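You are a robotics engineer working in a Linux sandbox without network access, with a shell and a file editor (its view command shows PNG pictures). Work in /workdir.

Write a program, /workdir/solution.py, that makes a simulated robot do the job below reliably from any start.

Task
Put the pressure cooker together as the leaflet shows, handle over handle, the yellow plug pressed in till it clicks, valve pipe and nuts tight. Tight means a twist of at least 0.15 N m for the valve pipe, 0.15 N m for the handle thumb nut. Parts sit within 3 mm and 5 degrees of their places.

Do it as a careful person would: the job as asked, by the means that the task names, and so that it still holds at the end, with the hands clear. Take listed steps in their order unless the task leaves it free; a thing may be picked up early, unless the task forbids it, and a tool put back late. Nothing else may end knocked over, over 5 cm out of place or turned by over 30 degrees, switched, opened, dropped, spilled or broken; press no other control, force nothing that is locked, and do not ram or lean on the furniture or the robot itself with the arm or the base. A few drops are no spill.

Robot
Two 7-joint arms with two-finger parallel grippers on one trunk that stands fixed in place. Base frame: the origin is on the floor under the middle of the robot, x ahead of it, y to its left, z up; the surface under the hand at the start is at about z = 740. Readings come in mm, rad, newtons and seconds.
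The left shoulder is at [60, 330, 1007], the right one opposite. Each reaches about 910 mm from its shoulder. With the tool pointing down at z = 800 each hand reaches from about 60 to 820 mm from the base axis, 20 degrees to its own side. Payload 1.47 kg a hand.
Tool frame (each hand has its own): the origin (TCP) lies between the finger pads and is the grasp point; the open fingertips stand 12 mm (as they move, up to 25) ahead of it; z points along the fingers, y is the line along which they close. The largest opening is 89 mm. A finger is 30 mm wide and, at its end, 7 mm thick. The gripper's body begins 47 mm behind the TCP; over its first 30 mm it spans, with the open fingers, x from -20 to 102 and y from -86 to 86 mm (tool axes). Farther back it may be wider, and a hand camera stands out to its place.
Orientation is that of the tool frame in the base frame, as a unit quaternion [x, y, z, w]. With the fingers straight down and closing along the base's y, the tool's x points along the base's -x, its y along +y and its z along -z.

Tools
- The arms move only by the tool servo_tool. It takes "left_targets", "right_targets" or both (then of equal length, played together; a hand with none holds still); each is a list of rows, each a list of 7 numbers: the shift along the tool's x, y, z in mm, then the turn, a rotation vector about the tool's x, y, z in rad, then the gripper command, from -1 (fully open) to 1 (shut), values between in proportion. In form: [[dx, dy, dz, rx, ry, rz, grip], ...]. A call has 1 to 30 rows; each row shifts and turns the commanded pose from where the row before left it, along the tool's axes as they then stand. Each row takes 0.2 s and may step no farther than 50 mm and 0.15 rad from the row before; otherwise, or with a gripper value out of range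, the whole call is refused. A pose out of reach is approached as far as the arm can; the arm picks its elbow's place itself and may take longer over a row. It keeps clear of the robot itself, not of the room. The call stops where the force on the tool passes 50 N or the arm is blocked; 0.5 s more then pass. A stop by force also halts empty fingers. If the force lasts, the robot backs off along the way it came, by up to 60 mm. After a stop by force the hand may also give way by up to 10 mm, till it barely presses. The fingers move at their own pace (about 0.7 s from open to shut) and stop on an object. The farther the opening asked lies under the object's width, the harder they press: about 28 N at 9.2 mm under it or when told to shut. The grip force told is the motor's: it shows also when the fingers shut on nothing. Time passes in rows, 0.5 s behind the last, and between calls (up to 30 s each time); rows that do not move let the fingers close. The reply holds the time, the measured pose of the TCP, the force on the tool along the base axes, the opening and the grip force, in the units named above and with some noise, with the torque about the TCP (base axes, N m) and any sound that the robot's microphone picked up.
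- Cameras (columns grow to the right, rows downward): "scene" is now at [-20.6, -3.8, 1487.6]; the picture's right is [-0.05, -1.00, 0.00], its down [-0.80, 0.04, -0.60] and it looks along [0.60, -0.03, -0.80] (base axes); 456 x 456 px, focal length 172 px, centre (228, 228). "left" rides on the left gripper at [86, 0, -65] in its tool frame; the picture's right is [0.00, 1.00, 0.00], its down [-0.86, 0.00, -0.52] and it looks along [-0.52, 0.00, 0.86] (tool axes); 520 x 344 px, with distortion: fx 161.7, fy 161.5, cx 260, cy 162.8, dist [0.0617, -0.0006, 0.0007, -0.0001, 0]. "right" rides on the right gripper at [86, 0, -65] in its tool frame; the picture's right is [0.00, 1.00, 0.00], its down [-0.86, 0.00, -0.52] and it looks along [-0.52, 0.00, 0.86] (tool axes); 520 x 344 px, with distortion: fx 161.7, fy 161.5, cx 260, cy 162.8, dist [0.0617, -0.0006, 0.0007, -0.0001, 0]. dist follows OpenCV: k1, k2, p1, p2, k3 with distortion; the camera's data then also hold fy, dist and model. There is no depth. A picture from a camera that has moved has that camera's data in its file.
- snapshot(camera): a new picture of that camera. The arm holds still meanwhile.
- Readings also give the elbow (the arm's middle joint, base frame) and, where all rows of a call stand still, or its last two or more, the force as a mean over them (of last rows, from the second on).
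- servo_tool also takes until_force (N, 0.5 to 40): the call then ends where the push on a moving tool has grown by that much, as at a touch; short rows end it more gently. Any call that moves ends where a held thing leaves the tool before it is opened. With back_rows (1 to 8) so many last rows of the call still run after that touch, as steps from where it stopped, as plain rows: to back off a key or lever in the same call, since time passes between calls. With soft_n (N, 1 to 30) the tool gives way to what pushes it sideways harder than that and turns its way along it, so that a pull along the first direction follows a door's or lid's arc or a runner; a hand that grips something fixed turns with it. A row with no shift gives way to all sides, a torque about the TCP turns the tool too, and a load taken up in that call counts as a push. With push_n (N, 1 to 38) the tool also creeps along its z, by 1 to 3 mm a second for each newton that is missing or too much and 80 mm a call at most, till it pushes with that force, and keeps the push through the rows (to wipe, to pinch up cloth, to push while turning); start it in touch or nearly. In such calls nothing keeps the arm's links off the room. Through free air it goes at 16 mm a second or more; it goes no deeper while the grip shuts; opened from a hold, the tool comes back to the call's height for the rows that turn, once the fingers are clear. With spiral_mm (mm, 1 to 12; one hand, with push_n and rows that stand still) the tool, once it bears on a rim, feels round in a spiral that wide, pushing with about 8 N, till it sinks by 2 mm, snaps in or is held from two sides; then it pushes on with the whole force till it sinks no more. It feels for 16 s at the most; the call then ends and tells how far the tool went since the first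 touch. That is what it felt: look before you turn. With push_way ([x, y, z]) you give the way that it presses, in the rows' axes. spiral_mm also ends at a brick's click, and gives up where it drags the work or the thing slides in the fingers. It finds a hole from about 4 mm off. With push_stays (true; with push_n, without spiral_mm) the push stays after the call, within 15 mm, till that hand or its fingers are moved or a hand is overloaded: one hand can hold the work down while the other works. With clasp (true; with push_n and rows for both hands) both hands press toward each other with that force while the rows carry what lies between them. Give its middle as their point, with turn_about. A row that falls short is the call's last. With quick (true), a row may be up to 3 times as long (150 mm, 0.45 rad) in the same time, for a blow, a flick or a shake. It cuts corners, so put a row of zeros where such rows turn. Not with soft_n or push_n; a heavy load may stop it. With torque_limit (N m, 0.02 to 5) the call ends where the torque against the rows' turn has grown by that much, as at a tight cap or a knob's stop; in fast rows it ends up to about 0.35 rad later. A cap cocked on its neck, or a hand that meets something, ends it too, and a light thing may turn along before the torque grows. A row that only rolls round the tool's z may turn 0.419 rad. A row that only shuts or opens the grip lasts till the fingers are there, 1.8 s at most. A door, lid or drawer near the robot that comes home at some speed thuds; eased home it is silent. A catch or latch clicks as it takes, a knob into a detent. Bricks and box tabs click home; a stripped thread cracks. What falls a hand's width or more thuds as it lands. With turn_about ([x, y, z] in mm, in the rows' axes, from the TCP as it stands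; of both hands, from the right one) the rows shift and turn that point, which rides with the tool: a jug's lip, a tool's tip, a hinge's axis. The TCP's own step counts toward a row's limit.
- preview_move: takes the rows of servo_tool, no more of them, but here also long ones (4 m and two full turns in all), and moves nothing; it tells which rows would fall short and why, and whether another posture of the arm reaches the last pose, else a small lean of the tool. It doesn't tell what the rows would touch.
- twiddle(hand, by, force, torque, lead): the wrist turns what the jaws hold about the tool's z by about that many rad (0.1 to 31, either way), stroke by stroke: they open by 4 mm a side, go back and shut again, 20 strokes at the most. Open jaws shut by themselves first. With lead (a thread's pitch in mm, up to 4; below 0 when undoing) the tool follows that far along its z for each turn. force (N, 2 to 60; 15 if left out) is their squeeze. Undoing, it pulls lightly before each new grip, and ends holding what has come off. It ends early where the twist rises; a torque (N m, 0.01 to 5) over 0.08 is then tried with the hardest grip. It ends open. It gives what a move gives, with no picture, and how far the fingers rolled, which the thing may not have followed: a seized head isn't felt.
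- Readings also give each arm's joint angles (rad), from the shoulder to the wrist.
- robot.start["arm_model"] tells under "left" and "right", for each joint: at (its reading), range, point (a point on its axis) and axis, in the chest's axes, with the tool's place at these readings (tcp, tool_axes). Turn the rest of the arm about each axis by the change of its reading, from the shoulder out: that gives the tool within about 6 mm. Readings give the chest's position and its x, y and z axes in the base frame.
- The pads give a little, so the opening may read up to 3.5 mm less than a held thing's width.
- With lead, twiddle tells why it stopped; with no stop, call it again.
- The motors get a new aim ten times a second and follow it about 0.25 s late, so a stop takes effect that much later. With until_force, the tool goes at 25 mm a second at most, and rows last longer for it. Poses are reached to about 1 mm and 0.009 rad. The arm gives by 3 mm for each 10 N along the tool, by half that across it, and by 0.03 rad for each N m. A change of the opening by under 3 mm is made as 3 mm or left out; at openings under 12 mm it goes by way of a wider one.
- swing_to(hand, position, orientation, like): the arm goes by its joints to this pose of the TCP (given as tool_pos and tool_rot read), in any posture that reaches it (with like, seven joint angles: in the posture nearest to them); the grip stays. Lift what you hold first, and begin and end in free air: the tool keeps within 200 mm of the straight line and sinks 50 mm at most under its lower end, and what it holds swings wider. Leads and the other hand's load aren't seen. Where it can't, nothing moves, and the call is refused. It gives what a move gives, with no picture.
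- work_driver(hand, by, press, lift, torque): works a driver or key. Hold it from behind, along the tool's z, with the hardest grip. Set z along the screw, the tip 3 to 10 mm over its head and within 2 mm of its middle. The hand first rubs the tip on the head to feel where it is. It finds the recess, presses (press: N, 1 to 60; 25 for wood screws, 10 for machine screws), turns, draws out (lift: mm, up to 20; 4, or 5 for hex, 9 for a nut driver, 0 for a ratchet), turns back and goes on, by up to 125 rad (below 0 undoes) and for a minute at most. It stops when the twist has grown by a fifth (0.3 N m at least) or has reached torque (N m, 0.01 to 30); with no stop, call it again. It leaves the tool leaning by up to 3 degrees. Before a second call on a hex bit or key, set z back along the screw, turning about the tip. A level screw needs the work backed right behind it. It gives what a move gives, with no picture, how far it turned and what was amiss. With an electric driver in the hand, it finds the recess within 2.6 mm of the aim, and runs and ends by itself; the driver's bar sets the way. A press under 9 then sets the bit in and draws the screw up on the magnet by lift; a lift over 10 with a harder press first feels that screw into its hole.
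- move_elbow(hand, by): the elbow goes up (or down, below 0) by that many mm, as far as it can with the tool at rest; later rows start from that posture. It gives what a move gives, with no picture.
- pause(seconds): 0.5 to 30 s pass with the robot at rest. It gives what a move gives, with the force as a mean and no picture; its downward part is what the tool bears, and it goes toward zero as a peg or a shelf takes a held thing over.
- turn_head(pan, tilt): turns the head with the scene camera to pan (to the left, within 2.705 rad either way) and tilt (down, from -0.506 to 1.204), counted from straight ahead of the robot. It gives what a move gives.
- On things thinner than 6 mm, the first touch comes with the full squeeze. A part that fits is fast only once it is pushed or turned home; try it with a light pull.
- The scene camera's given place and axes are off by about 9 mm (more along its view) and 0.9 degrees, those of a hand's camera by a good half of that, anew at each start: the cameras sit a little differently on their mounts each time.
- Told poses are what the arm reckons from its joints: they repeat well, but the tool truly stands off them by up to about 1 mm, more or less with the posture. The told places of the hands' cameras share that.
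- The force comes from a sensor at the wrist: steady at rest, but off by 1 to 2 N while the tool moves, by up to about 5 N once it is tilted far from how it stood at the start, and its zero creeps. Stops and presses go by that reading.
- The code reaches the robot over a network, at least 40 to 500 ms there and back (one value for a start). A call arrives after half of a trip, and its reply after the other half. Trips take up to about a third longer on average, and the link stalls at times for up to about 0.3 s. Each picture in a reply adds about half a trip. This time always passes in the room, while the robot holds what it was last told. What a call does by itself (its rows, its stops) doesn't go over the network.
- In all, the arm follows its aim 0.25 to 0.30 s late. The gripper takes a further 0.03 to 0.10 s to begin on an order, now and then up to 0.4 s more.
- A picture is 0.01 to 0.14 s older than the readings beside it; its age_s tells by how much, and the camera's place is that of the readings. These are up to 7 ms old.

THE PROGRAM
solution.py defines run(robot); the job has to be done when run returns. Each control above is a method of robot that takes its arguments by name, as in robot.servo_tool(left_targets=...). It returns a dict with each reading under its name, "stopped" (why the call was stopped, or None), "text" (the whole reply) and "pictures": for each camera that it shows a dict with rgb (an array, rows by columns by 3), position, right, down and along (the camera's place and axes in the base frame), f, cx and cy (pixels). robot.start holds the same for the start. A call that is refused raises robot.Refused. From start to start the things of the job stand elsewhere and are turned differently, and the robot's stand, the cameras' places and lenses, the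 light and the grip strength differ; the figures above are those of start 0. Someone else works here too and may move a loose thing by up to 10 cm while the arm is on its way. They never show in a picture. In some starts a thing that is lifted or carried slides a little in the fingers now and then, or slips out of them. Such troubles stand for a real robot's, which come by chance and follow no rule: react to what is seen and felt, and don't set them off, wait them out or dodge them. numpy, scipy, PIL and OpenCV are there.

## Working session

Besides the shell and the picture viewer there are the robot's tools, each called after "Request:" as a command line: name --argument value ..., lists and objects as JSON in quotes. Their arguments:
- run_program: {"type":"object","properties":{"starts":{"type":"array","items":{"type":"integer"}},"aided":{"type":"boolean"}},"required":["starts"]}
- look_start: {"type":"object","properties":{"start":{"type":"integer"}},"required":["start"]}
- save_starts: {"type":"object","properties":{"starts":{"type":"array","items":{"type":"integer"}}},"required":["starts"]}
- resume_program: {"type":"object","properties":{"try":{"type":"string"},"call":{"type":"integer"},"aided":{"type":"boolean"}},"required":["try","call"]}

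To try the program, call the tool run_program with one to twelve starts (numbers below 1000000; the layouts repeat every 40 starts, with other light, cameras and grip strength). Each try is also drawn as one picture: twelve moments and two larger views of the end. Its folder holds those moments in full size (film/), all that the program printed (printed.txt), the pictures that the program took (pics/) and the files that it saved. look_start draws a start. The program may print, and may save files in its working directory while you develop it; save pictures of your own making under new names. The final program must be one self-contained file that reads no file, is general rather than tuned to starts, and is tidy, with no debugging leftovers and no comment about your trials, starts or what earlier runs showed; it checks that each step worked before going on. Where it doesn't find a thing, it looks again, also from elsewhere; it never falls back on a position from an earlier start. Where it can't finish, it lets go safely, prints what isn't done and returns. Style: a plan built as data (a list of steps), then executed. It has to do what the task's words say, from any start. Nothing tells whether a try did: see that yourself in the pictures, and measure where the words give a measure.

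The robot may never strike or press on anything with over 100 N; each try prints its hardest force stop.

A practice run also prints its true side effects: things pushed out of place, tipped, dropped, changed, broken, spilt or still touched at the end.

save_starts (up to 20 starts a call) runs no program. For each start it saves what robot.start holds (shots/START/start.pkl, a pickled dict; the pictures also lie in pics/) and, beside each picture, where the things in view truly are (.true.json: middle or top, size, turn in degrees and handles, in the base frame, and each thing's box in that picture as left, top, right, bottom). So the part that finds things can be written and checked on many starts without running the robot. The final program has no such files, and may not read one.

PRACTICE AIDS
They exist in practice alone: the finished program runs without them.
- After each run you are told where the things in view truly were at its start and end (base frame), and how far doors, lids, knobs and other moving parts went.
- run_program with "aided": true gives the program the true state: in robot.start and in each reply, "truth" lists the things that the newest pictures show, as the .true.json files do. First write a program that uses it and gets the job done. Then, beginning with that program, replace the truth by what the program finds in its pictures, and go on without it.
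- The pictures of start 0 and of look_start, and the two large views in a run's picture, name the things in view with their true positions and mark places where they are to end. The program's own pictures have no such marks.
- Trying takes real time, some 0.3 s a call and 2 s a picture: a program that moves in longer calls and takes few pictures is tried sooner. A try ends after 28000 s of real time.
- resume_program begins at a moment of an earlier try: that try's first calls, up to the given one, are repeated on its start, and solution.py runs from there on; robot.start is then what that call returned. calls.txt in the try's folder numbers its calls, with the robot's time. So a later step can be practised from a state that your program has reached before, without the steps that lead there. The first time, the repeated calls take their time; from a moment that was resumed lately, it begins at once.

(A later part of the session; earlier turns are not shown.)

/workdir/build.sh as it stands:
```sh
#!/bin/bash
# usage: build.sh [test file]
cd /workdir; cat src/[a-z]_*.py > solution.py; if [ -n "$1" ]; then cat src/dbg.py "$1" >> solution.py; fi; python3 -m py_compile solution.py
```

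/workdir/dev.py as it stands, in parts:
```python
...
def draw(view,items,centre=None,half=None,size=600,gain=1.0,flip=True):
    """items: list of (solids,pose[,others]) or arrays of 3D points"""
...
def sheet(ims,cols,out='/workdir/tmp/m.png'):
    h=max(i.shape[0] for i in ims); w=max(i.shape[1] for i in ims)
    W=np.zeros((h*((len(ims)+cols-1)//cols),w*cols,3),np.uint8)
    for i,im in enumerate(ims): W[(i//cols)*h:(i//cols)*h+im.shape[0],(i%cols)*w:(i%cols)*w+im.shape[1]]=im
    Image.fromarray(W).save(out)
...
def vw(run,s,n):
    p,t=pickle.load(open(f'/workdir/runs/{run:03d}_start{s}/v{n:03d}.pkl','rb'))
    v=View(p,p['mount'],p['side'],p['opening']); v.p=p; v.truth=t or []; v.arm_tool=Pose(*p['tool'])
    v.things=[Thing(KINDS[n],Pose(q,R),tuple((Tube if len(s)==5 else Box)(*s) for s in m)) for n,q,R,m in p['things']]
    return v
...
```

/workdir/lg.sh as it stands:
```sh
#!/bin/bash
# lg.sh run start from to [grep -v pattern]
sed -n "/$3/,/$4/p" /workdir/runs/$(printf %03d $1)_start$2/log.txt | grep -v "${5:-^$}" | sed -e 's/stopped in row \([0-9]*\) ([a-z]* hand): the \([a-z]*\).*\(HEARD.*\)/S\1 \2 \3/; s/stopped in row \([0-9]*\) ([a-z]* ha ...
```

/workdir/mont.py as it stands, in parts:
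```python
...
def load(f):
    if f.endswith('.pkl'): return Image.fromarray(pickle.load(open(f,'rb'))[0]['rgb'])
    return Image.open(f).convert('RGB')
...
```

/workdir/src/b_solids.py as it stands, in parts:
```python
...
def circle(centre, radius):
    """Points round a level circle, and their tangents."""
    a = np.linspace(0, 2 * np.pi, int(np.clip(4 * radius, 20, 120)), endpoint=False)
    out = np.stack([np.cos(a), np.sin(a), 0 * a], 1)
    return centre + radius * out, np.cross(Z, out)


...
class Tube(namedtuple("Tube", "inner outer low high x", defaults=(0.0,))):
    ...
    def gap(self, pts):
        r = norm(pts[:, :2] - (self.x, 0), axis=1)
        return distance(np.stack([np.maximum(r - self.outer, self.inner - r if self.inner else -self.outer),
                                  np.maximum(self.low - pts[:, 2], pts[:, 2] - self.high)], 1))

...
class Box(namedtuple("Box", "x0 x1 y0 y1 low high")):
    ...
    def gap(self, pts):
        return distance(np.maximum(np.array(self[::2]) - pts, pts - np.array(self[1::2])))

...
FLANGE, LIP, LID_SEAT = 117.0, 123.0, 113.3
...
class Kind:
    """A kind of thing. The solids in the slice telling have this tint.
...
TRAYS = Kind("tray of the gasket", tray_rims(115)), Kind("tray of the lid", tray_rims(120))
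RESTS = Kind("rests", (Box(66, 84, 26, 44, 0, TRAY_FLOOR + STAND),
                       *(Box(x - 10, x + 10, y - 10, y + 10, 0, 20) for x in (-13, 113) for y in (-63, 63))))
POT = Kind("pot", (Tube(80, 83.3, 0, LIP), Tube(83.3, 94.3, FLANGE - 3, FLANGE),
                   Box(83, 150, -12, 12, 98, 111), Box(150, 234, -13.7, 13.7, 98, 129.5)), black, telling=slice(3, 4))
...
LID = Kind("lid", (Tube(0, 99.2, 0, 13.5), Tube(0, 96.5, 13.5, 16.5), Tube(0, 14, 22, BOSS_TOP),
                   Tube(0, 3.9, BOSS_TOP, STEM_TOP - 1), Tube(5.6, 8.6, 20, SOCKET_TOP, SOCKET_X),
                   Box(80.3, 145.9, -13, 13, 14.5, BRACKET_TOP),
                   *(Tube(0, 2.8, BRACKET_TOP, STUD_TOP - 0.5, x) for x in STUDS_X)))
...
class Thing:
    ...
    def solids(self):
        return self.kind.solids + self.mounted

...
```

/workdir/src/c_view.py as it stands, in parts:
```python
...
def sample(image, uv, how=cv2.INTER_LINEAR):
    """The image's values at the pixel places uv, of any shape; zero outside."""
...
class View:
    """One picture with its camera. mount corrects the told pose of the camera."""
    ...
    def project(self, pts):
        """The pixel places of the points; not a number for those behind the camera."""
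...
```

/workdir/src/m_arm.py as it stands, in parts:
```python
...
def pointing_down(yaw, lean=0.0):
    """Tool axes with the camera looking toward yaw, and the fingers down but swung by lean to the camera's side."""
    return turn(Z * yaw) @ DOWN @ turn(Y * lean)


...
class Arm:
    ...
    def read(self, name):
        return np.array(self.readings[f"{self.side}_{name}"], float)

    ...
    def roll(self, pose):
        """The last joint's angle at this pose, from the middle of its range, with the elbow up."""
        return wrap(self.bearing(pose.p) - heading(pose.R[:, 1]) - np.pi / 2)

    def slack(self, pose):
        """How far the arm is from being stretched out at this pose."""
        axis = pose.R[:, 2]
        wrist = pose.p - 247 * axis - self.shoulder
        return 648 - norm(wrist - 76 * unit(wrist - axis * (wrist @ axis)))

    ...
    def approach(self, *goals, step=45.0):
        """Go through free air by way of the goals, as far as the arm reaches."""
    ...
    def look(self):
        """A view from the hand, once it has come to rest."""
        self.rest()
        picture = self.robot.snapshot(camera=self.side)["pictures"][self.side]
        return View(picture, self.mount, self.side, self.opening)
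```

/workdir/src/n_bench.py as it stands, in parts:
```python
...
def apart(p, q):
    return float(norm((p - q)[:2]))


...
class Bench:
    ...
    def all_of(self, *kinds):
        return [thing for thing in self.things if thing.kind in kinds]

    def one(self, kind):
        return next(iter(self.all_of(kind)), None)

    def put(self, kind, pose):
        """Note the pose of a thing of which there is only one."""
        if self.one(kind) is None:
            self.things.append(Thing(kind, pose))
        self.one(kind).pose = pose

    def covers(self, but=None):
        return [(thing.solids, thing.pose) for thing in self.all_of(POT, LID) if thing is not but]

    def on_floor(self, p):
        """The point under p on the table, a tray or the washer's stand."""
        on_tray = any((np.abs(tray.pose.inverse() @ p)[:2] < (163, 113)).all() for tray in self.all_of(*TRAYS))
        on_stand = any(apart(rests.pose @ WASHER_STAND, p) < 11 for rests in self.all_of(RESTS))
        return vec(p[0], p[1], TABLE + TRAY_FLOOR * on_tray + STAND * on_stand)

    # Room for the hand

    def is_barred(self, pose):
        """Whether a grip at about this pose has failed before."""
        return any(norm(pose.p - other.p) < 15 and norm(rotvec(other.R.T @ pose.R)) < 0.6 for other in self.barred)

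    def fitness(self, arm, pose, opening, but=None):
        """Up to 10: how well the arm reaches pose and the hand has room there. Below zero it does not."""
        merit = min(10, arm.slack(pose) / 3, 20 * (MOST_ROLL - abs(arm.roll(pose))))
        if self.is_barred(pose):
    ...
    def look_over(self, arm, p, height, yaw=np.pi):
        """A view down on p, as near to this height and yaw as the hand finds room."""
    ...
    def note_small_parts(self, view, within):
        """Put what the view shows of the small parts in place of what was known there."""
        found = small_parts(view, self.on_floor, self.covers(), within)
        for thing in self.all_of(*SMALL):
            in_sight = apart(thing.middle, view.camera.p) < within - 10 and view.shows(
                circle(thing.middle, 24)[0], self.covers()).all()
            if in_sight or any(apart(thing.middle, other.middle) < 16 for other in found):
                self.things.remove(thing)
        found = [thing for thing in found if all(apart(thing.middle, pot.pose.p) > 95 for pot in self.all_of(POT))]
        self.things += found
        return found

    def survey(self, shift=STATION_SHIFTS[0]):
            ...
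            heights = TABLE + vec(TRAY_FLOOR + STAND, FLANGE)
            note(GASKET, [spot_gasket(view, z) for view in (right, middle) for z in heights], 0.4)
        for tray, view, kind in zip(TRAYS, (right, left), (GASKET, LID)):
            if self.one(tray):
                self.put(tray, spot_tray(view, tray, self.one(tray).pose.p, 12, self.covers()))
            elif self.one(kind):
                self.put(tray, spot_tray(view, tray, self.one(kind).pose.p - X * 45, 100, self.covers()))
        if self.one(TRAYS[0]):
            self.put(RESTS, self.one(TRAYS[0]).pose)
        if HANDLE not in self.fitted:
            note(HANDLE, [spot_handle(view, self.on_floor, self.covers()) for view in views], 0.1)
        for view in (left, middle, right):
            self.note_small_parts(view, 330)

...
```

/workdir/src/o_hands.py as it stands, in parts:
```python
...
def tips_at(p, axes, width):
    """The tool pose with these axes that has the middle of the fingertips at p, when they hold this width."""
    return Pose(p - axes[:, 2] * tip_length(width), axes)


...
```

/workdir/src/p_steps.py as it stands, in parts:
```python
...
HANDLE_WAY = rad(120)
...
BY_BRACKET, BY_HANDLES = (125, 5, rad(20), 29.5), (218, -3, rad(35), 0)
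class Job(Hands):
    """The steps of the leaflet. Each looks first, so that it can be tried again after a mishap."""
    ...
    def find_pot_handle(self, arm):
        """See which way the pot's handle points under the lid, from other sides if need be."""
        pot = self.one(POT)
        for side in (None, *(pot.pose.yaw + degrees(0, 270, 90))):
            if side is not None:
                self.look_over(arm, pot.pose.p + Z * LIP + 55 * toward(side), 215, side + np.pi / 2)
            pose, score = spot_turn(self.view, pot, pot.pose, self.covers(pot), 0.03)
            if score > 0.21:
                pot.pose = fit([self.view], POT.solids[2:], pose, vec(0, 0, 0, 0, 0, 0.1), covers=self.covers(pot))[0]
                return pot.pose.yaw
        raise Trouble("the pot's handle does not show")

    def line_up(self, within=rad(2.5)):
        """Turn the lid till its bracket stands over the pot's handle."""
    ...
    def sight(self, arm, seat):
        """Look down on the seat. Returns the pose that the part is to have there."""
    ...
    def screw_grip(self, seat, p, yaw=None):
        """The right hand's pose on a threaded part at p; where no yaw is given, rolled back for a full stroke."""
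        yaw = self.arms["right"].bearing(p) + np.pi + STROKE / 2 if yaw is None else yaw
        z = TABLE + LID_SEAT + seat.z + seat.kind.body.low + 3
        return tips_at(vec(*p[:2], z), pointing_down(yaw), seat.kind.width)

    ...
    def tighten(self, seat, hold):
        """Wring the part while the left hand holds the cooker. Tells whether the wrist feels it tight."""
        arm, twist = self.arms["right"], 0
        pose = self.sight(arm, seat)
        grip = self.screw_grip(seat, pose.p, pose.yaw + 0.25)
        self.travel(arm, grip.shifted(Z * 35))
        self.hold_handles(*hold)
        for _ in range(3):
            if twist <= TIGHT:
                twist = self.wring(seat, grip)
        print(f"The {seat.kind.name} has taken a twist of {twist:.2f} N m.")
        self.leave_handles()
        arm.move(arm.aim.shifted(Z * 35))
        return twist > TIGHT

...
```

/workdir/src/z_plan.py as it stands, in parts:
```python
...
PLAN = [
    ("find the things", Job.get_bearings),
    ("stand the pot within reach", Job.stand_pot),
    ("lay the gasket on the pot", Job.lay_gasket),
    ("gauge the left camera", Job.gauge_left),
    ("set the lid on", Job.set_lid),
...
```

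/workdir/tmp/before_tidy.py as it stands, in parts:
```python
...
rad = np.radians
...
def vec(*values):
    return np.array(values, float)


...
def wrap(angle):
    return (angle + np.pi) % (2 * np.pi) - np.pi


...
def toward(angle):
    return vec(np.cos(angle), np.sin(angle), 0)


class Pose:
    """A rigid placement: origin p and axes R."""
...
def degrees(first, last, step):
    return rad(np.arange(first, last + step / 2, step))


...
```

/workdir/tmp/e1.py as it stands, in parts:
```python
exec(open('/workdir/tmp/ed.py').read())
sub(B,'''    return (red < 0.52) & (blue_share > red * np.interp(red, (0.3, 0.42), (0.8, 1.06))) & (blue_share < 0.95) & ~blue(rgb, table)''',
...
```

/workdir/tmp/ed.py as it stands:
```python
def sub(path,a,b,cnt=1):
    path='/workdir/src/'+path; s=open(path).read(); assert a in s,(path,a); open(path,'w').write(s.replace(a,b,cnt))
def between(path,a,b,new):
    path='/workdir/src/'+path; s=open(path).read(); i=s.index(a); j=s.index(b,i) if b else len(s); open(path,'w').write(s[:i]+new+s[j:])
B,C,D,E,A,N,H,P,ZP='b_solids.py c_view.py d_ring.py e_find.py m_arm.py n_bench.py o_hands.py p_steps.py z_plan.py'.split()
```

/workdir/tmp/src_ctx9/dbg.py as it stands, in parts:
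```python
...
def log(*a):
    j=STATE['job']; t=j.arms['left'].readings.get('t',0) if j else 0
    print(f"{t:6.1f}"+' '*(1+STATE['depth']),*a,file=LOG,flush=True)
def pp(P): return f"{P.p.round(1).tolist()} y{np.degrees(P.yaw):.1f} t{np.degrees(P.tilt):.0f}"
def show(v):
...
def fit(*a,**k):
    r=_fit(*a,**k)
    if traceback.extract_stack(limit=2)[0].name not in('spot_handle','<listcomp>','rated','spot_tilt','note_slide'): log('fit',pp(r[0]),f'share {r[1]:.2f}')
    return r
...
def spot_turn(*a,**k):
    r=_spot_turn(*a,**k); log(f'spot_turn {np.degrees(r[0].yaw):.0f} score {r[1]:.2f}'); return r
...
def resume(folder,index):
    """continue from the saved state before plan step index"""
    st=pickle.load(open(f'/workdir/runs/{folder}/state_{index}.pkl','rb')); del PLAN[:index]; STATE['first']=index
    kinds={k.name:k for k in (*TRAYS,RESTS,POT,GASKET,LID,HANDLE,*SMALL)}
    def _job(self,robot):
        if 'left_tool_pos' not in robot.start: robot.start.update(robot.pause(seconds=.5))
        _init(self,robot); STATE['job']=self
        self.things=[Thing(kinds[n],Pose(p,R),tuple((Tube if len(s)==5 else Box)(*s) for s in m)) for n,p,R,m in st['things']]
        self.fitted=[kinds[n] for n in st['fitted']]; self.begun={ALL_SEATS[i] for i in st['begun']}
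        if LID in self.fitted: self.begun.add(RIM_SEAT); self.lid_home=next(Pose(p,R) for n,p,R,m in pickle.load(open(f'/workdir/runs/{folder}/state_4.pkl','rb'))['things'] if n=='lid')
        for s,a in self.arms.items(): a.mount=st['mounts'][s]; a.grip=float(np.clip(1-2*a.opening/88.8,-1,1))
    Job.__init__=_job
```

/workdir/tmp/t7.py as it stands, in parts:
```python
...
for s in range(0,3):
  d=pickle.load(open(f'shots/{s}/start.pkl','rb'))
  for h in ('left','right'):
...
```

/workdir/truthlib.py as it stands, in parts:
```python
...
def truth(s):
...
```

```bash
cd /workdir && W=140 ./lg.sh 59 99 "see that handle stands" "XXX" "small " | grep -v "lid_is\|back_off\|mend\|recover\|\. left\|\. right" | head -40; echo; W=140 ./lg.sh 59 96 "set the plug in" "!!!!!" "small \|fit " | tail -12; echo; W=140 ./lg.sh 59 91 "put the weight on" "< take" "small \|fit \|lid_is\|back_off\|mend\|recover\|\. left\|\. right" | head -34
```

```text
1381.4 ===== see that handle stands over handle
1381.4 > find lid right
1384.6 look #102 right [480.1,-9.2,1002.7] y31.5 t180 w 40.0 | 
1384.6 spot_turn 122 score 0.38
1384.6 fit [565.9,-20.8,853.3] y121.6 t0 share 0.62
1384.6 < find lid [565.9,-20.8,853.3] y121.6 t0
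1384.6 spot_turn 123 score 0.20
1388.2 look #103 right [480.3,-9.0,1012.1] y31.0 t180 w 40.0 | 
1388.2 spot_turn 122 score 0.21
1393.4 look #104 right [553.9,-106.5,1012.5] y121.0 t180 w 40.0 | 
1393.4 spot_turn -55 score 0.09
1397.3 look #105 right [629.5,-124.2,1013.2] y121.0 t180 w 40.0 | 
1397.3 spot_turn 113 score 0.00
1404.7 look #106 right [577.4,64.7,1012.8] y-58.7 t180 w 40.0 | 
1404.7 spot_turn 121 score 0.20
1404.7 !!!!! see that handle stands over handle Trouble("the pots handle does not show")
1414.5 look #107 left [564.3,-32.8,982.1] y79.8 t180 w 59.7 | lid[554,-1,876]y122t0 washer[566,-20,890]y-93t0 weight[566,-20,919]y-91t0 plug
1422.6 look #108 left [575.5,-13.7,981.9] y-149.1 t180 w 59.7 | lid[554,-1,876]y122t0 washer[566,-20,890]y-93t0 weight[566,-20,919]y-91t0 pl
1427.9 look #109 left [555.6,-15.5,982.3] y-34.7 t180 w 59.7 | lid[554,-1,876]y122t0 washer[566,-20,890]y-93t0 weight[566,-20,919]y-91t0 plu
1427.9 spot_turn 122 score 0.27
1427.9 spot_turn 122 score 0.34
1427.9 spot_turn 121 score 0.32
1427.9 ===== see that handle stands over handle
1427.9 > find lid right
1440.8 look #110 right [480.5,-9.4,1001.8] y31.4 t180 w 40.0 | weight[566,-20,919]y-91t0
1440.8 spot_turn 122 score 0.37
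1440.8 fit [565.9,-20.7,853.3] y121.5 t0 share 0.63
1440.8 < find lid [565.9,-20.7,853.3] y121.5 t0
1440.8 spot_turn 122 score 0.19
1444.4 look #111 right [481.0,-9.0,1011.8] y30.9 t180 w 40.0 | 
1444.4 spot_turn 122 score 0.20
1449.5 look #112 right [554.5,-106.4,1011.6] y121.1 t180 w 40.0 | 
1449.5 spot_turn -55 score 0.10
1453.7 look #113 right [629.2,-125.2,1011.1] y121.1 t180 w 40.0 | 
1453.7 spot_turn 113 score 0.00
1461.1 look #114 right [577.5,64.3,1011.4] y-59.1 t180 w 40.0 | 
1461.1 spot_turn 121 score 0.19
1461.1 !!!!! see that handle stands over handle Trouble("the pots handle does not show")
1470.7 look #115 left [565.7,-31.1,982.9] y80.0 t180 w 59.7 | lid[554,-1,876]y122t0 washer[566,-20,890]y-93t0 weight[566,-20,919]y-91t0 plug
1478.8 look #116 left [576.6,-12.0,982.7] y-149.0 t180 w 59.7 | lid[554,-1,876]y122t0 washer[566,-20,890]y-93t0 weight[566,-20,919]y-91t0 pl

1726.9 look #121 right [457.7,-1.2,1002.4] y28.4 t180 w 40.0 | 
1726.9 spot_turn 118 score 0.36
1726.9 < find lid [542.8,-16.0,853.3] y118.3 t0
1726.9 coverage 0.98
1726.9 < bears True
1726.9 ===== see that handle stands over handle
1726.9 > find lid right
1730.5 look #122 right [457.9,-0.1,1002.2] y28.4 t180 w 40.0 | weight[543,-15,919]y-91t0
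1730.5 spot_turn 118 score 0.35
1730.5 < find lid [542.8,-16.0,853.3] y118.3 t0
1730.5 spot_turn 118 score 0.32
1730.5 ===== take the hands away

 739.0 ===== put the weight on
 739.0 > bears seat weight
 739.0 < bears False
 739.0 > sight right seat weight
 743.2 look #73 right [480.9,-38.7,990.5] y24.8 t180 w 40.0 | pipe[543,-11,907]y-177t0
 743.2 spot_turn 115 score 0.37
 743.2 < sight [542.6,-10.3,905.6] y114.9 t0
 743.2 > find weight
 753.6 look #74 left [804.6,196.7,793.0] y-0.1 t155 w 60.1 | 
 758.9 look #75 left [805.0,300.9,792.8] y-0.1 t155 w 60.1 | 
 758.9 identify weight [909.1,194.5,753.9] y179.6 t90 [896.9 194.6 753.9]
 758.9 < find weight [909.1,194.5,753.9] y179.6 t90
 758.9 > make_room left weight [909.1,194.5,753.9] y179.6 t90
 764.6 look #76 left [799.9,217.9,793.3] y-0.0 t155 w 60.1 | 
 770.2 look #77 left [800.3,321.4,792.3] y-0.2 t155 w 60.1 | 
 770.2 identify weight [909.4,193.9,753.9] y179.9 t90 [897.2 193.9 753.9]
 775.3 look #78 left [822.3,242.0,791.6] y0.0 t155 w 60.1 | 
 781.4 look #79 left [821.3,347.6,791.7] y0.1 t155 w 60.1 | 
 781.4 identify weight [910.0,224.3,764.5] y180.0 t180 [910. 224.3 752.2]
 781.4 ! make_room Trouble(the fingers do not get at the weight)
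 781.4 !!!!! put the weight on Trouble(the fingers do not get at the weight)
 788.7 look #80 left [540.7,-21.5,983.5] y79.4 t180 w 60.1 | lid[533,10,877]y115t0 washer[543,-11,890]y-90t0 plug[564,-56,884]y-159t0 pipe[5
 797.5 look #81 left [552.4,-3.0,983.1] y-149.8 t180 w 60.1 | lid[533,10,877]y115t0 washer[543,-11,890]y-90t0 plug[564,-56,884]y-159t0 pipe[
 802.7 look #82 left [531.8,-3.9,982.4] y-35.4 t180 w 60.1 | lid[533,10,877]y115t0 washer[543,-11,890]y-90t0 plug[564,-56,884]y-159t0 pipe[5
 802.7 spot_turn 114 score 0.42
 802.7 spot_turn 115 score 0.54
 802.7 spot_turn 114 score 0.36
 802.7 ===== put the weight on
 802.7 > bears seat weight
 802.7 < bears False
 802.7 > sight right seat weight
 814.9 look #83 right [483.8,-40.5,991.0] y24.8 t180 w 40.0 | pipe[543,-11,907]y-177t0
 814.9 spot_turn 115 score 0.40
 814.9 < sight [542.2,-10.3,905.6] y115.1 t0
```

```bash
cd /workdir && python3 - <<'E'
exec(open('/workdir/dev.py').read())
ims=[]
for n in (1,74):
    v=vw(59,91,n); ims.append(draw(v,[circle(vec(897,194.6,754),25)[0]],centre=(260,172),half=260,size=620,flip=False)[100:520])
sheet(ims,2)
E
grep -h -o "\(weight\|nut\|plug\|pipe\|washer\)\[[89][0-9][0-9]\.[0-9], [-0-9.]*" runs/05[6-9]*/log.txt | awk -F'[][,]' '$2>850{print $1,int($2/20)*20,int($3/100)*100}' | sort | uniq -c | sort -k1 -n -r | head -12 | tr '\n' ';'; grep -B7 -m1 "fell short" runs/059_start96/log.txt | cut -c1-170; grep -A8 -m1 "fell short" runs/059_start96/log.txt | cut -c1-170
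```

```text
      4 weight 900 200;      3 weight 880 200;      2 weight 900 300;      2 weight 880 100; 316.2   . right {} [ 500.4 -374.   822.7] F [ 0.1 -0.3 -0.4] Tz -0.02 w 31.6  
 320.9   look #40 right [579.0, -278.5, 802.5] y-46.0 t172 w 31.6 | weight[675,-285,757]y-90t0 plug[567,-266,752]y-141t90 nut[541,-186,752]y22t0 nut[583,-340,752]y-69t0
 320.9   coverage 0.89
 323.5   . right {'until_force': 5} [ 579.4 -278.9  773.2] F [ 0.2  0.  -0.6] Tz 0.0 w 31.6  
 330.7   . right {'until_force': 3} [ 578.5 -277.7  770.5] F [-0.3 -0.3 -0.2] Tz -0.02 w 31.6 stopped in row 4 (right hand): the force on the tool changed by as muc 
 332.3   . right {} [ 578.7 -277.6  770.9] F [0.5 0.4 0.4] Tz 0.0 w 15.2  
 332.3  < take [-24.9, 0.0, 22.6] y-0.9 t98
 340.0  !!!!! set the plug in its socket Trouble('the right arm fell short')
 340.0  !!!!! set the plug in its socket Trouble('the right arm fell short')
 340.0  > recover
 340.0   > back_off
 342.0    . right {'until_force': 12} [551.9 -64.5 979. ] F [ 0.   1.9 -1.4] Tz -0.26 w 15.2  
 342.0    > lay_down [559.1, -257.9, 751.9] y-45.9 t90
 343.0     > swing [578.4, -277.8, 959.3] y-46.0 t172
 350.4      . right swung [ 578.6 -278.7 1019.9] F [ 0.5 -0.1 -0.7] Tz -0.01 w 15.2  
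 351.7     < swing True
 356.8     . right {'until_force': 3} [ 578.3 -276.5  770.9] F [ 0.  -0.7 -0.3] Tz -0.02 w 15.2 stopped in row 13 (right hand): the force on the tool changed by as mu 
```

View /workdir/tmp/m.png

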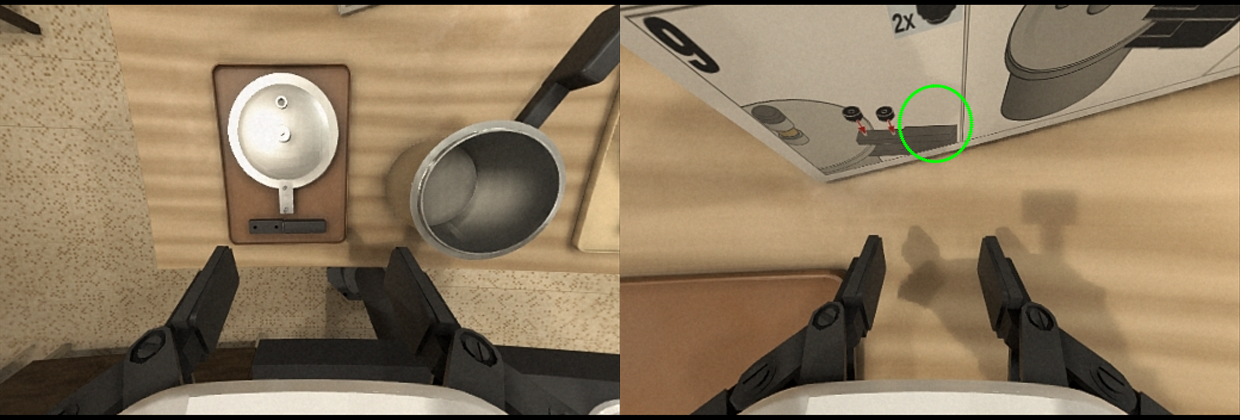

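```bash
cd /workdir && cat truthlib.py | head -20; python3 - <<'E'
exec(open('/workdir/dev.py').read())
import truthlib,collections
names=collections.Counter()
for s in range(40):
    T=truthlib.truth(s)
    for k in (T if isinstance(T,dict) else [t['name'] for t in T]): names[k]+=1
print(dict(names))
ims=[]
for s in range(0,40):
    if not os.path.exists(f'shots/{s}/start.pkl'): continue
    st=pickle.load(open(f'shots/{s}/start.pkl','rb')); v=View(st['pictures']['scene'])
    xs=np.arange(1100,400,-5.); ys=np.arange(600,-600,-5.)
    G=np.stack([*np.meshgrid(xs,ys,indexing='ij'),np.full((len(xs),len(ys)),740.)],-1)
    im=np.clip(sample(v.rgb,v.project(G)),0,255).astype(np.uint8).copy()
    im[(1100-860)//5,::4]=(255,0,0); im[(1100-930)//5,::4]=(0,0,255); cv2.putText(im,str(s),(2,135),0,.45,(255,255,0))
    ims.append(im)
sheet(ims,6); print(len(ims))
E
```

```text
import json,pickle,numpy as np
short={'small pressure cooker pot':'pot','lid gasket':'gask','small pressure cooker lid':'lid','valve washer':'wash','valve weight':'wt','lid handle':'hdl','safety plug':'plug','valve pipe':'pipe','handle thumb nut':'nut'}
def truth(s):
    th={}
    for c in ['scene','left','right']:
        d=json.load(open(f'/workdir/shots/{s%40}/pics/000_{c}.true.json'))
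        for t in d['things']: th[(t['name'],tuple(t['centre']))]=t
    o={}
    for t in th.values(): o.setdefault(short.get(t['name'],t['name']),[]).append(t)
    return o
{'pot': 40, 'gask': 40, 'lid': 40, 'wash': 39, 'wt': 40, 'hdl': 40, 'plug': 40, 'pipe': 40, 'nut': 40, 'beige tray': 17, 'brown tray': 8, 'yellow t-shirt': 1}
40
```

View /workdir/tmp/m.png

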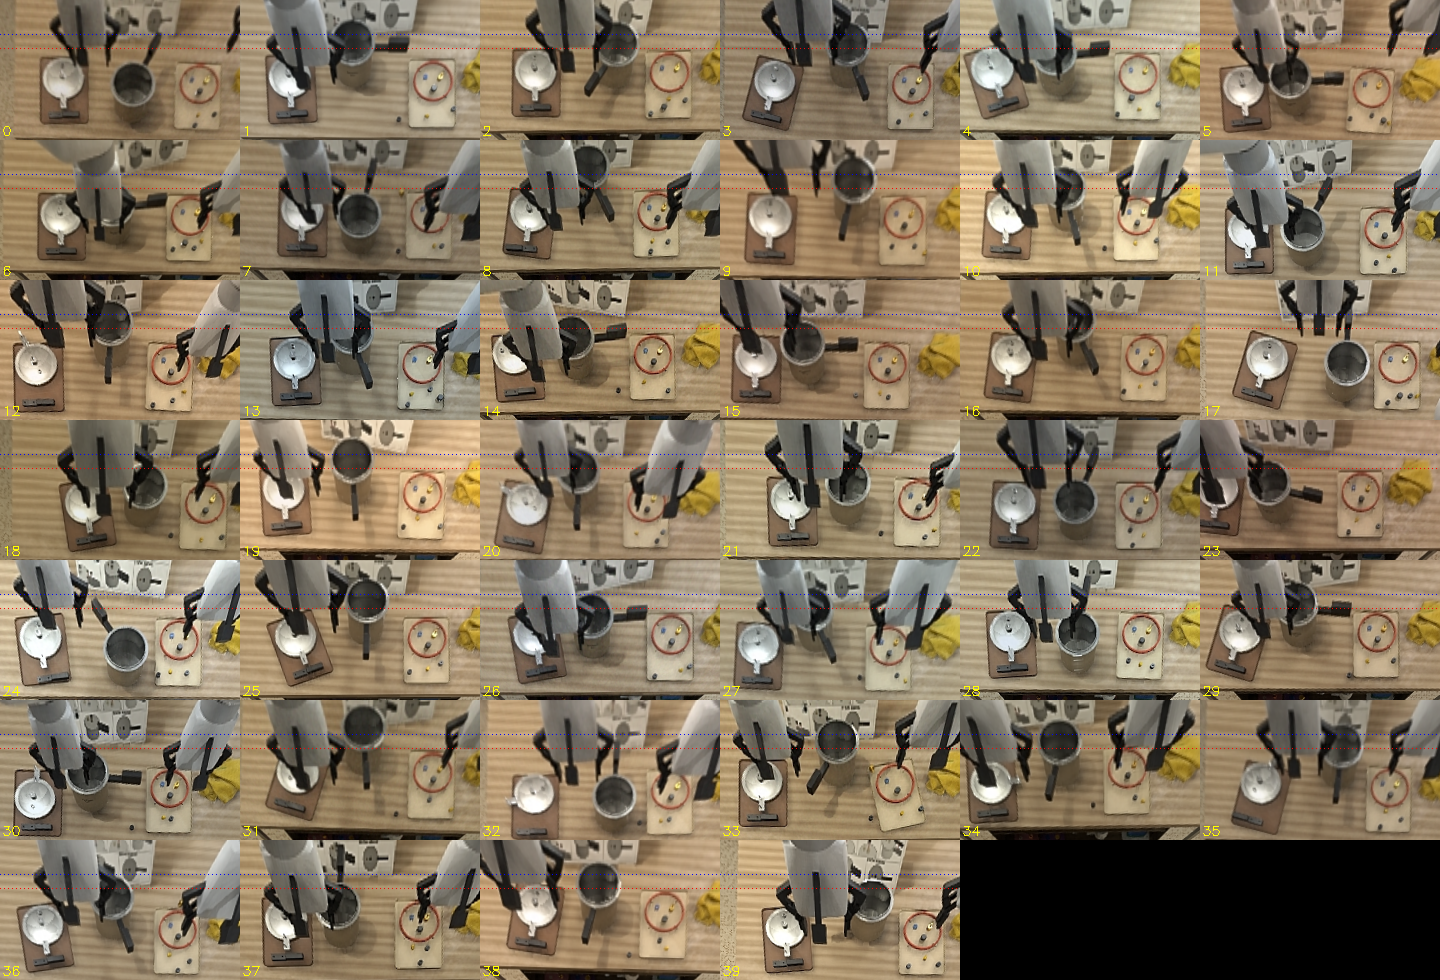

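```bash
cd /workdir && python3 - <<'E'
exec(open('tmp/ed.py').read())
sub(B,'''POT = Kind("pot"''','''LEAFLET = Kind("leaflet", (Box(255, 420, -280, 280, 0, 350),))  # the room that it may take up behind the two trays
POT = Kind("pot"''')
sub(N,'''            self.put(RESTS, self.one(TRAYS[0]).pose)
''','''            self.put(RESTS, self.one(TRAYS[0]).pose)
        if all(map(self.one, TRAYS)):
            self.put(LEAFLET, Pose(np.mean([tray.pose.p for tray in self.all_of(*TRAYS)], 0)))
''')
sub(N,'''        found = [thing for thing in found if all(apart(thing.middle, pot.pose.p) > 95 for pot in self.all_of(POT))]
''','''        found = [thing for thing in found if self.is_open_table(thing.middle)]
''')
sub(N,'''    # Room for the hand
''','''    def is_open_table(self, p):
        """Whether what shows at p can be a loose part, rather than a mirror image in the pot or a printed picture."""
        return (all(apart(p, pot.pose.p) > 95 for pot in self.all_of(POT))
                and all(LEAFLET.solids[0].gap((p - leaflet.pose.p)[None]) > 15 for leaflet in self.all_of(LEAFLET)))

    # Room for the hand
''')
between(P,'''        """See which way the pot's handle points''','''                pot.pose = fit(''','''        """See which way the pot's handle points under the lid: clearly in one view, or alike in two."""
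        pot, faint = self.one(POT), []
        for side in (None, *(pot.pose.yaw + degrees(0, 270, 90))):
            if side is not None:
                self.look_over(arm, pot.pose.p + Z * LIP + 55 * toward(side), 215, side + np.pi / 2)
            pose, score = spot_turn(self.view, pot, pot.pose, self.covers(pot), 0.03)
            faint += [pose.yaw] * (score > 0.13)
            if score > 0.21 or sum(abs(wrap(pose.yaw - yaw)) < rad(3) for yaw in faint) > 1:
''')
s=open('src/dbg.py').read().replace('(*TRAYS,RESTS,POT','(*TRAYS,RESTS,LEAFLET,POT'); open('src/dbg.py','w').write(s)
s=open('dev.py').read().replace('(*TRAYS,RESTS,POT','(*TRAYS,RESTS,LEAFLET,POT'); open('dev.py','w').write(s)
E
python3 - <<'E'
import re,glob
# all pot-handle scores under 0.21 with their yaw against the lid's
for f in sorted(glob.glob('/workdir/runs/05[1-9]*_start*/log.txt')):
    L=open(f).read().split('\n'); out=[]
    for i,l in enumerate(L):
        if '< find lid' in l and 'spot_turn' in L[i+1]:
            seq=[]
            for x in L[i+1:i+16]:
                if 'spot_turn' in x: seq.append(x.split('spot_turn ')[1].replace(' score ','/'))
                elif 'look #' not in x and ' . ' not in x and 'swing' not in x: break
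            if len(seq)>1: out.append(' '.join(seq))
    if out: print(f.split('/')[3],' | '.join(out))
E
grep -m1 "fell short" runs/059_start97/log.txt; t=$(grep -m1 "fell short" runs/059_start97/log.txt | awk '{print $1}'); grep " $t s" runs/059_start97/calls.txt; grep " 340.0 s" runs/059_start96/calls.txt; grep " 625.9 s" runs/058_start115/calls.txt
```

```text
051_start5 -152/0.17 -147/0.09 -58/0.08 -149/0.05 115/0.32
056_start12 -175/0.12 123/0.23
056_start38 112/0.20 112/0.30 | -160/0.10 109/0.21 | 108/0.20 108/0.22
056_start5 116/0.21 116/0.18 -168/0.07 -148/0.04 114/0.26
057_start38 -150/0.16 118/0.18 -167/0.07 -76/0.05 117/0.40
058_start82 -151/0.13 118/0.24
059_start99 123/0.20 122/0.21 -55/0.09 113/0.00 121/0.20 | 122/0.19 122/0.20 -55/0.10 113/0.00 121/0.19 | 122/0.19 122/0.19 -55/0.09 113/0.00 121/0.21
 620.8   ! hold_handles Trouble('the left arm fell short')
363 620.8 s servo_tool
185 340.0 s servo_tool
381 625.9 s servo_tool
```

```bash
cd /workdir && python3 - <<'E'
exec(open('tmp/ed.py').read())
between(P,'''        """See which way the pot's handle points''','''                pot.pose = fit(''','''        """See which way the pot's handle points under the lid. The more it has turned, the clearer it has to show."""
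        pot = self.one(POT)
        for side in (None, *(pot.pose.yaw + degrees(0, 270, 90))):
            if side is not None:
                self.look_over(arm, pot.pose.p + Z * LIP + 55 * toward(side), 215, side + np.pi / 2)
            pose, score = spot_turn(self.view, pot, pot.pose, self.covers(pot), 0.03)
            if score > np.interp(abs(wrap(pose.yaw - pot.pose.yaw)), (0, rad(25)), (0.165, 0.24)):
''')
E
cat > tmp/x1.py <<'E'
resume('059_start97',9)
def run(robot):
    print(robot.start['text'][:900])
    job=Job(robot); arm=job.arms['left']
    x,z,lean,_=BY_BRACKET
    pose = job.one(LID).pose @ tips_at(vec(x, 0, z), pointing_down(np.pi, -lean), 27) @ Pose(-Z*65)
    print(pp(pose),pp(arm.tool),arm.roll(pose),arm.slack(pose))
    for _ in range(2):
        arm.approach(pose); print(pp(arm.tool),np.round(arm.read('joint angles'),2).tolist(),arm.readings['text'][:200])
E
./build.sh tmp/x1.py
```

```text
(no output)
```

Request:
resume_program --try "059_start97" --call 363 --aided true

```text
start 97: the program ran to its end; ended at 623 s after 2 calls; force stops 0; side effects: none; picture: runs/061_start97/film.png
truly, at the start (base frame, mm): small pressure cooker pot middle [643.0, -123.0, 805.0], turned -2.0 degrees; lid gasket middle [665.0, -385.0, 756.0], turned -90.0 degrees; small pressure cooker lid middle [664.0, 250.0, 767.0], turned 163.0 degrees; valve washer middle [690.0, -350.0, 753.0], turned -90.0 degrees; valve weight middle [505.0, -390.0, 757.0], turned 145.0 degrees; lid handle middle [518.0, 294.0, 753.0], turned -107.0 degrees; safety plug middle [512.0, -481.0, 752.0], turned -45.0 degrees; valve pipe middle [685.0, -420.0, 759.0], turned -90.0 degrees; handle thumb nut middle [478.0, -336.0, 752.0], turned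 -171.0 degrees; handle thumb nut middle [510.0, -445.0, 752.0], turned -90.0 degrees
truly, at the end (base frame, mm): small pressure cooker pot middle [508.0, 38.0, 805.0], turned 121.0 degrees; lid gasket middle [544.0, -21.0, 861.0], turned -88.0 degrees; small pressure cooker lid middle [524.0, -8.0, 877.0], turned 142.0 degrees; valve washer middle [542.0, -23.0, 890.0], turned -69.0 degrees; valve weight middle [505.0, -390.0, 757.0], turned 145.0 degrees; lid handle middle [518.0, 294.0, 753.0], turned -107.0 degrees; safety plug middle [582.0, -53.0, 884.0], turned -115.0 degrees; valve pipe middle [543.0, -23.0, 907.0], turned 65.0 degrees; handle thumb nut middle [478.0, -336.0, 752.0], turned -171.0 degrees; handle thumb nut middle [510.0, -445.0, 752.0], turned -90.0 degrees; brown tray middle [638.0, 258.0, 746.0], turned -107.0 degrees; beige tray middle [615.0, -385.0, 746.0], turned -90.0 degrees
t: 620.8
left_tool_pos: [404.2, 84.9, 995.9]
left_tool_rot: [-0.119, 0.977, -0.122, 0.126]
left_force: [-0.1, -0.5, 0.4]
left_wrist_torque: [0.09, 0.0, -0.01]
left_gripper_width: 88.9
left_grip_force: 0.0
left_joint angles: [-1.096, -1.548, 0.948, 2.358, 1.401, 1.792, 3.061]
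left_elbow: [-35.1, 49.9, 1044.1]
left hand out of reach, approached as far as the arm can: row 25 (row 25: joint 7 at its end (1 is at the shoulder); short by 1.0 mm and 0.07 rad)
right_tool_pos: [542.2, -23.7, 954.6]
right_tool_rot: [0.979, -0.202, 0.0, -0.002]
right_force: [-0.2, -0.1, 0.8]
right_wrist_torque: [0.01, -0.02, 0.01]
right_gripper_width: 30.8
right_grip_force: 0.1
right_joint angles: [0.798, 0.36, -0.278, 1.625, 0.108, 1.169, 0.902]
right_elbow: [175.0, -232.1, 1263.0]
left joints allow a turn about the tool's z of: [2.094, 0.0]
chest position: [-0.0, -0.1, 1007.0]
chest axes: [[1.0, -0.0001, 0.0], [0
[466.6, 113.3, 942.5] y119.3 t160 [404.2, 84.9, 995.9] y-164.3 t160 -2.5724276574007323 296.7476554425225
[404.3, 85.1, 995.3] y-163.9 t160 [-1.13, -1.6, 0.93, 2.36, 1.43, 1.85, 3.06] t: 621.8
left_tool_pos: [404.3, 85.1, 995.3]
left_tool_rot: [-0.123, 0.977, -0.122, 0.124]
left_force: [0.0, -0.4, 0.6]
left_wrist_torque: [0.07, 0.01, -0.01]
left_gripper_width: 88.9
left_grip_force:
[404.2, 85.0, 995.2] y-164.0 t160 [-1.13, -1.6, 0.93, 2.36, 1.43, 1.85, 3.06] t: 622.8
left_tool_pos: [404.2, 85.0, 995.2]
left_tool_rot: [-0.122, 0.977, -0.122, 0.124]
left_force: [0.0, -0.4, 0.5]
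left_wrist_torque: [0.08, 0.01, -0.01]
left_gripper_width: 88.9
left_grip_force:
```

```bash
cd /workdir && python3 - <<'E'
exec(open('tmp/ed.py').read())
sub(P,'''        pose = self.sight(arm, seat)
        grip = self.screw_grip(seat, pose.p, pose.yaw + 0.25)
''','''        pose = self.sight(arm, seat)
        if wrap(pose.yaw - HANDLE_WAY) > rad(13):  # farther round than the left wrist rolls
            self.line_up(rad(6))
            pose = self.sight(arm, seat)
        grip = self.screw_grip(seat, pose.p, pose.yaw + 0.25)
''')
E
cat > tmp/x1.py <<'E'
del PLAN[10:]
E
./build.sh tmp/x1.py
```

```text
(no output)
```

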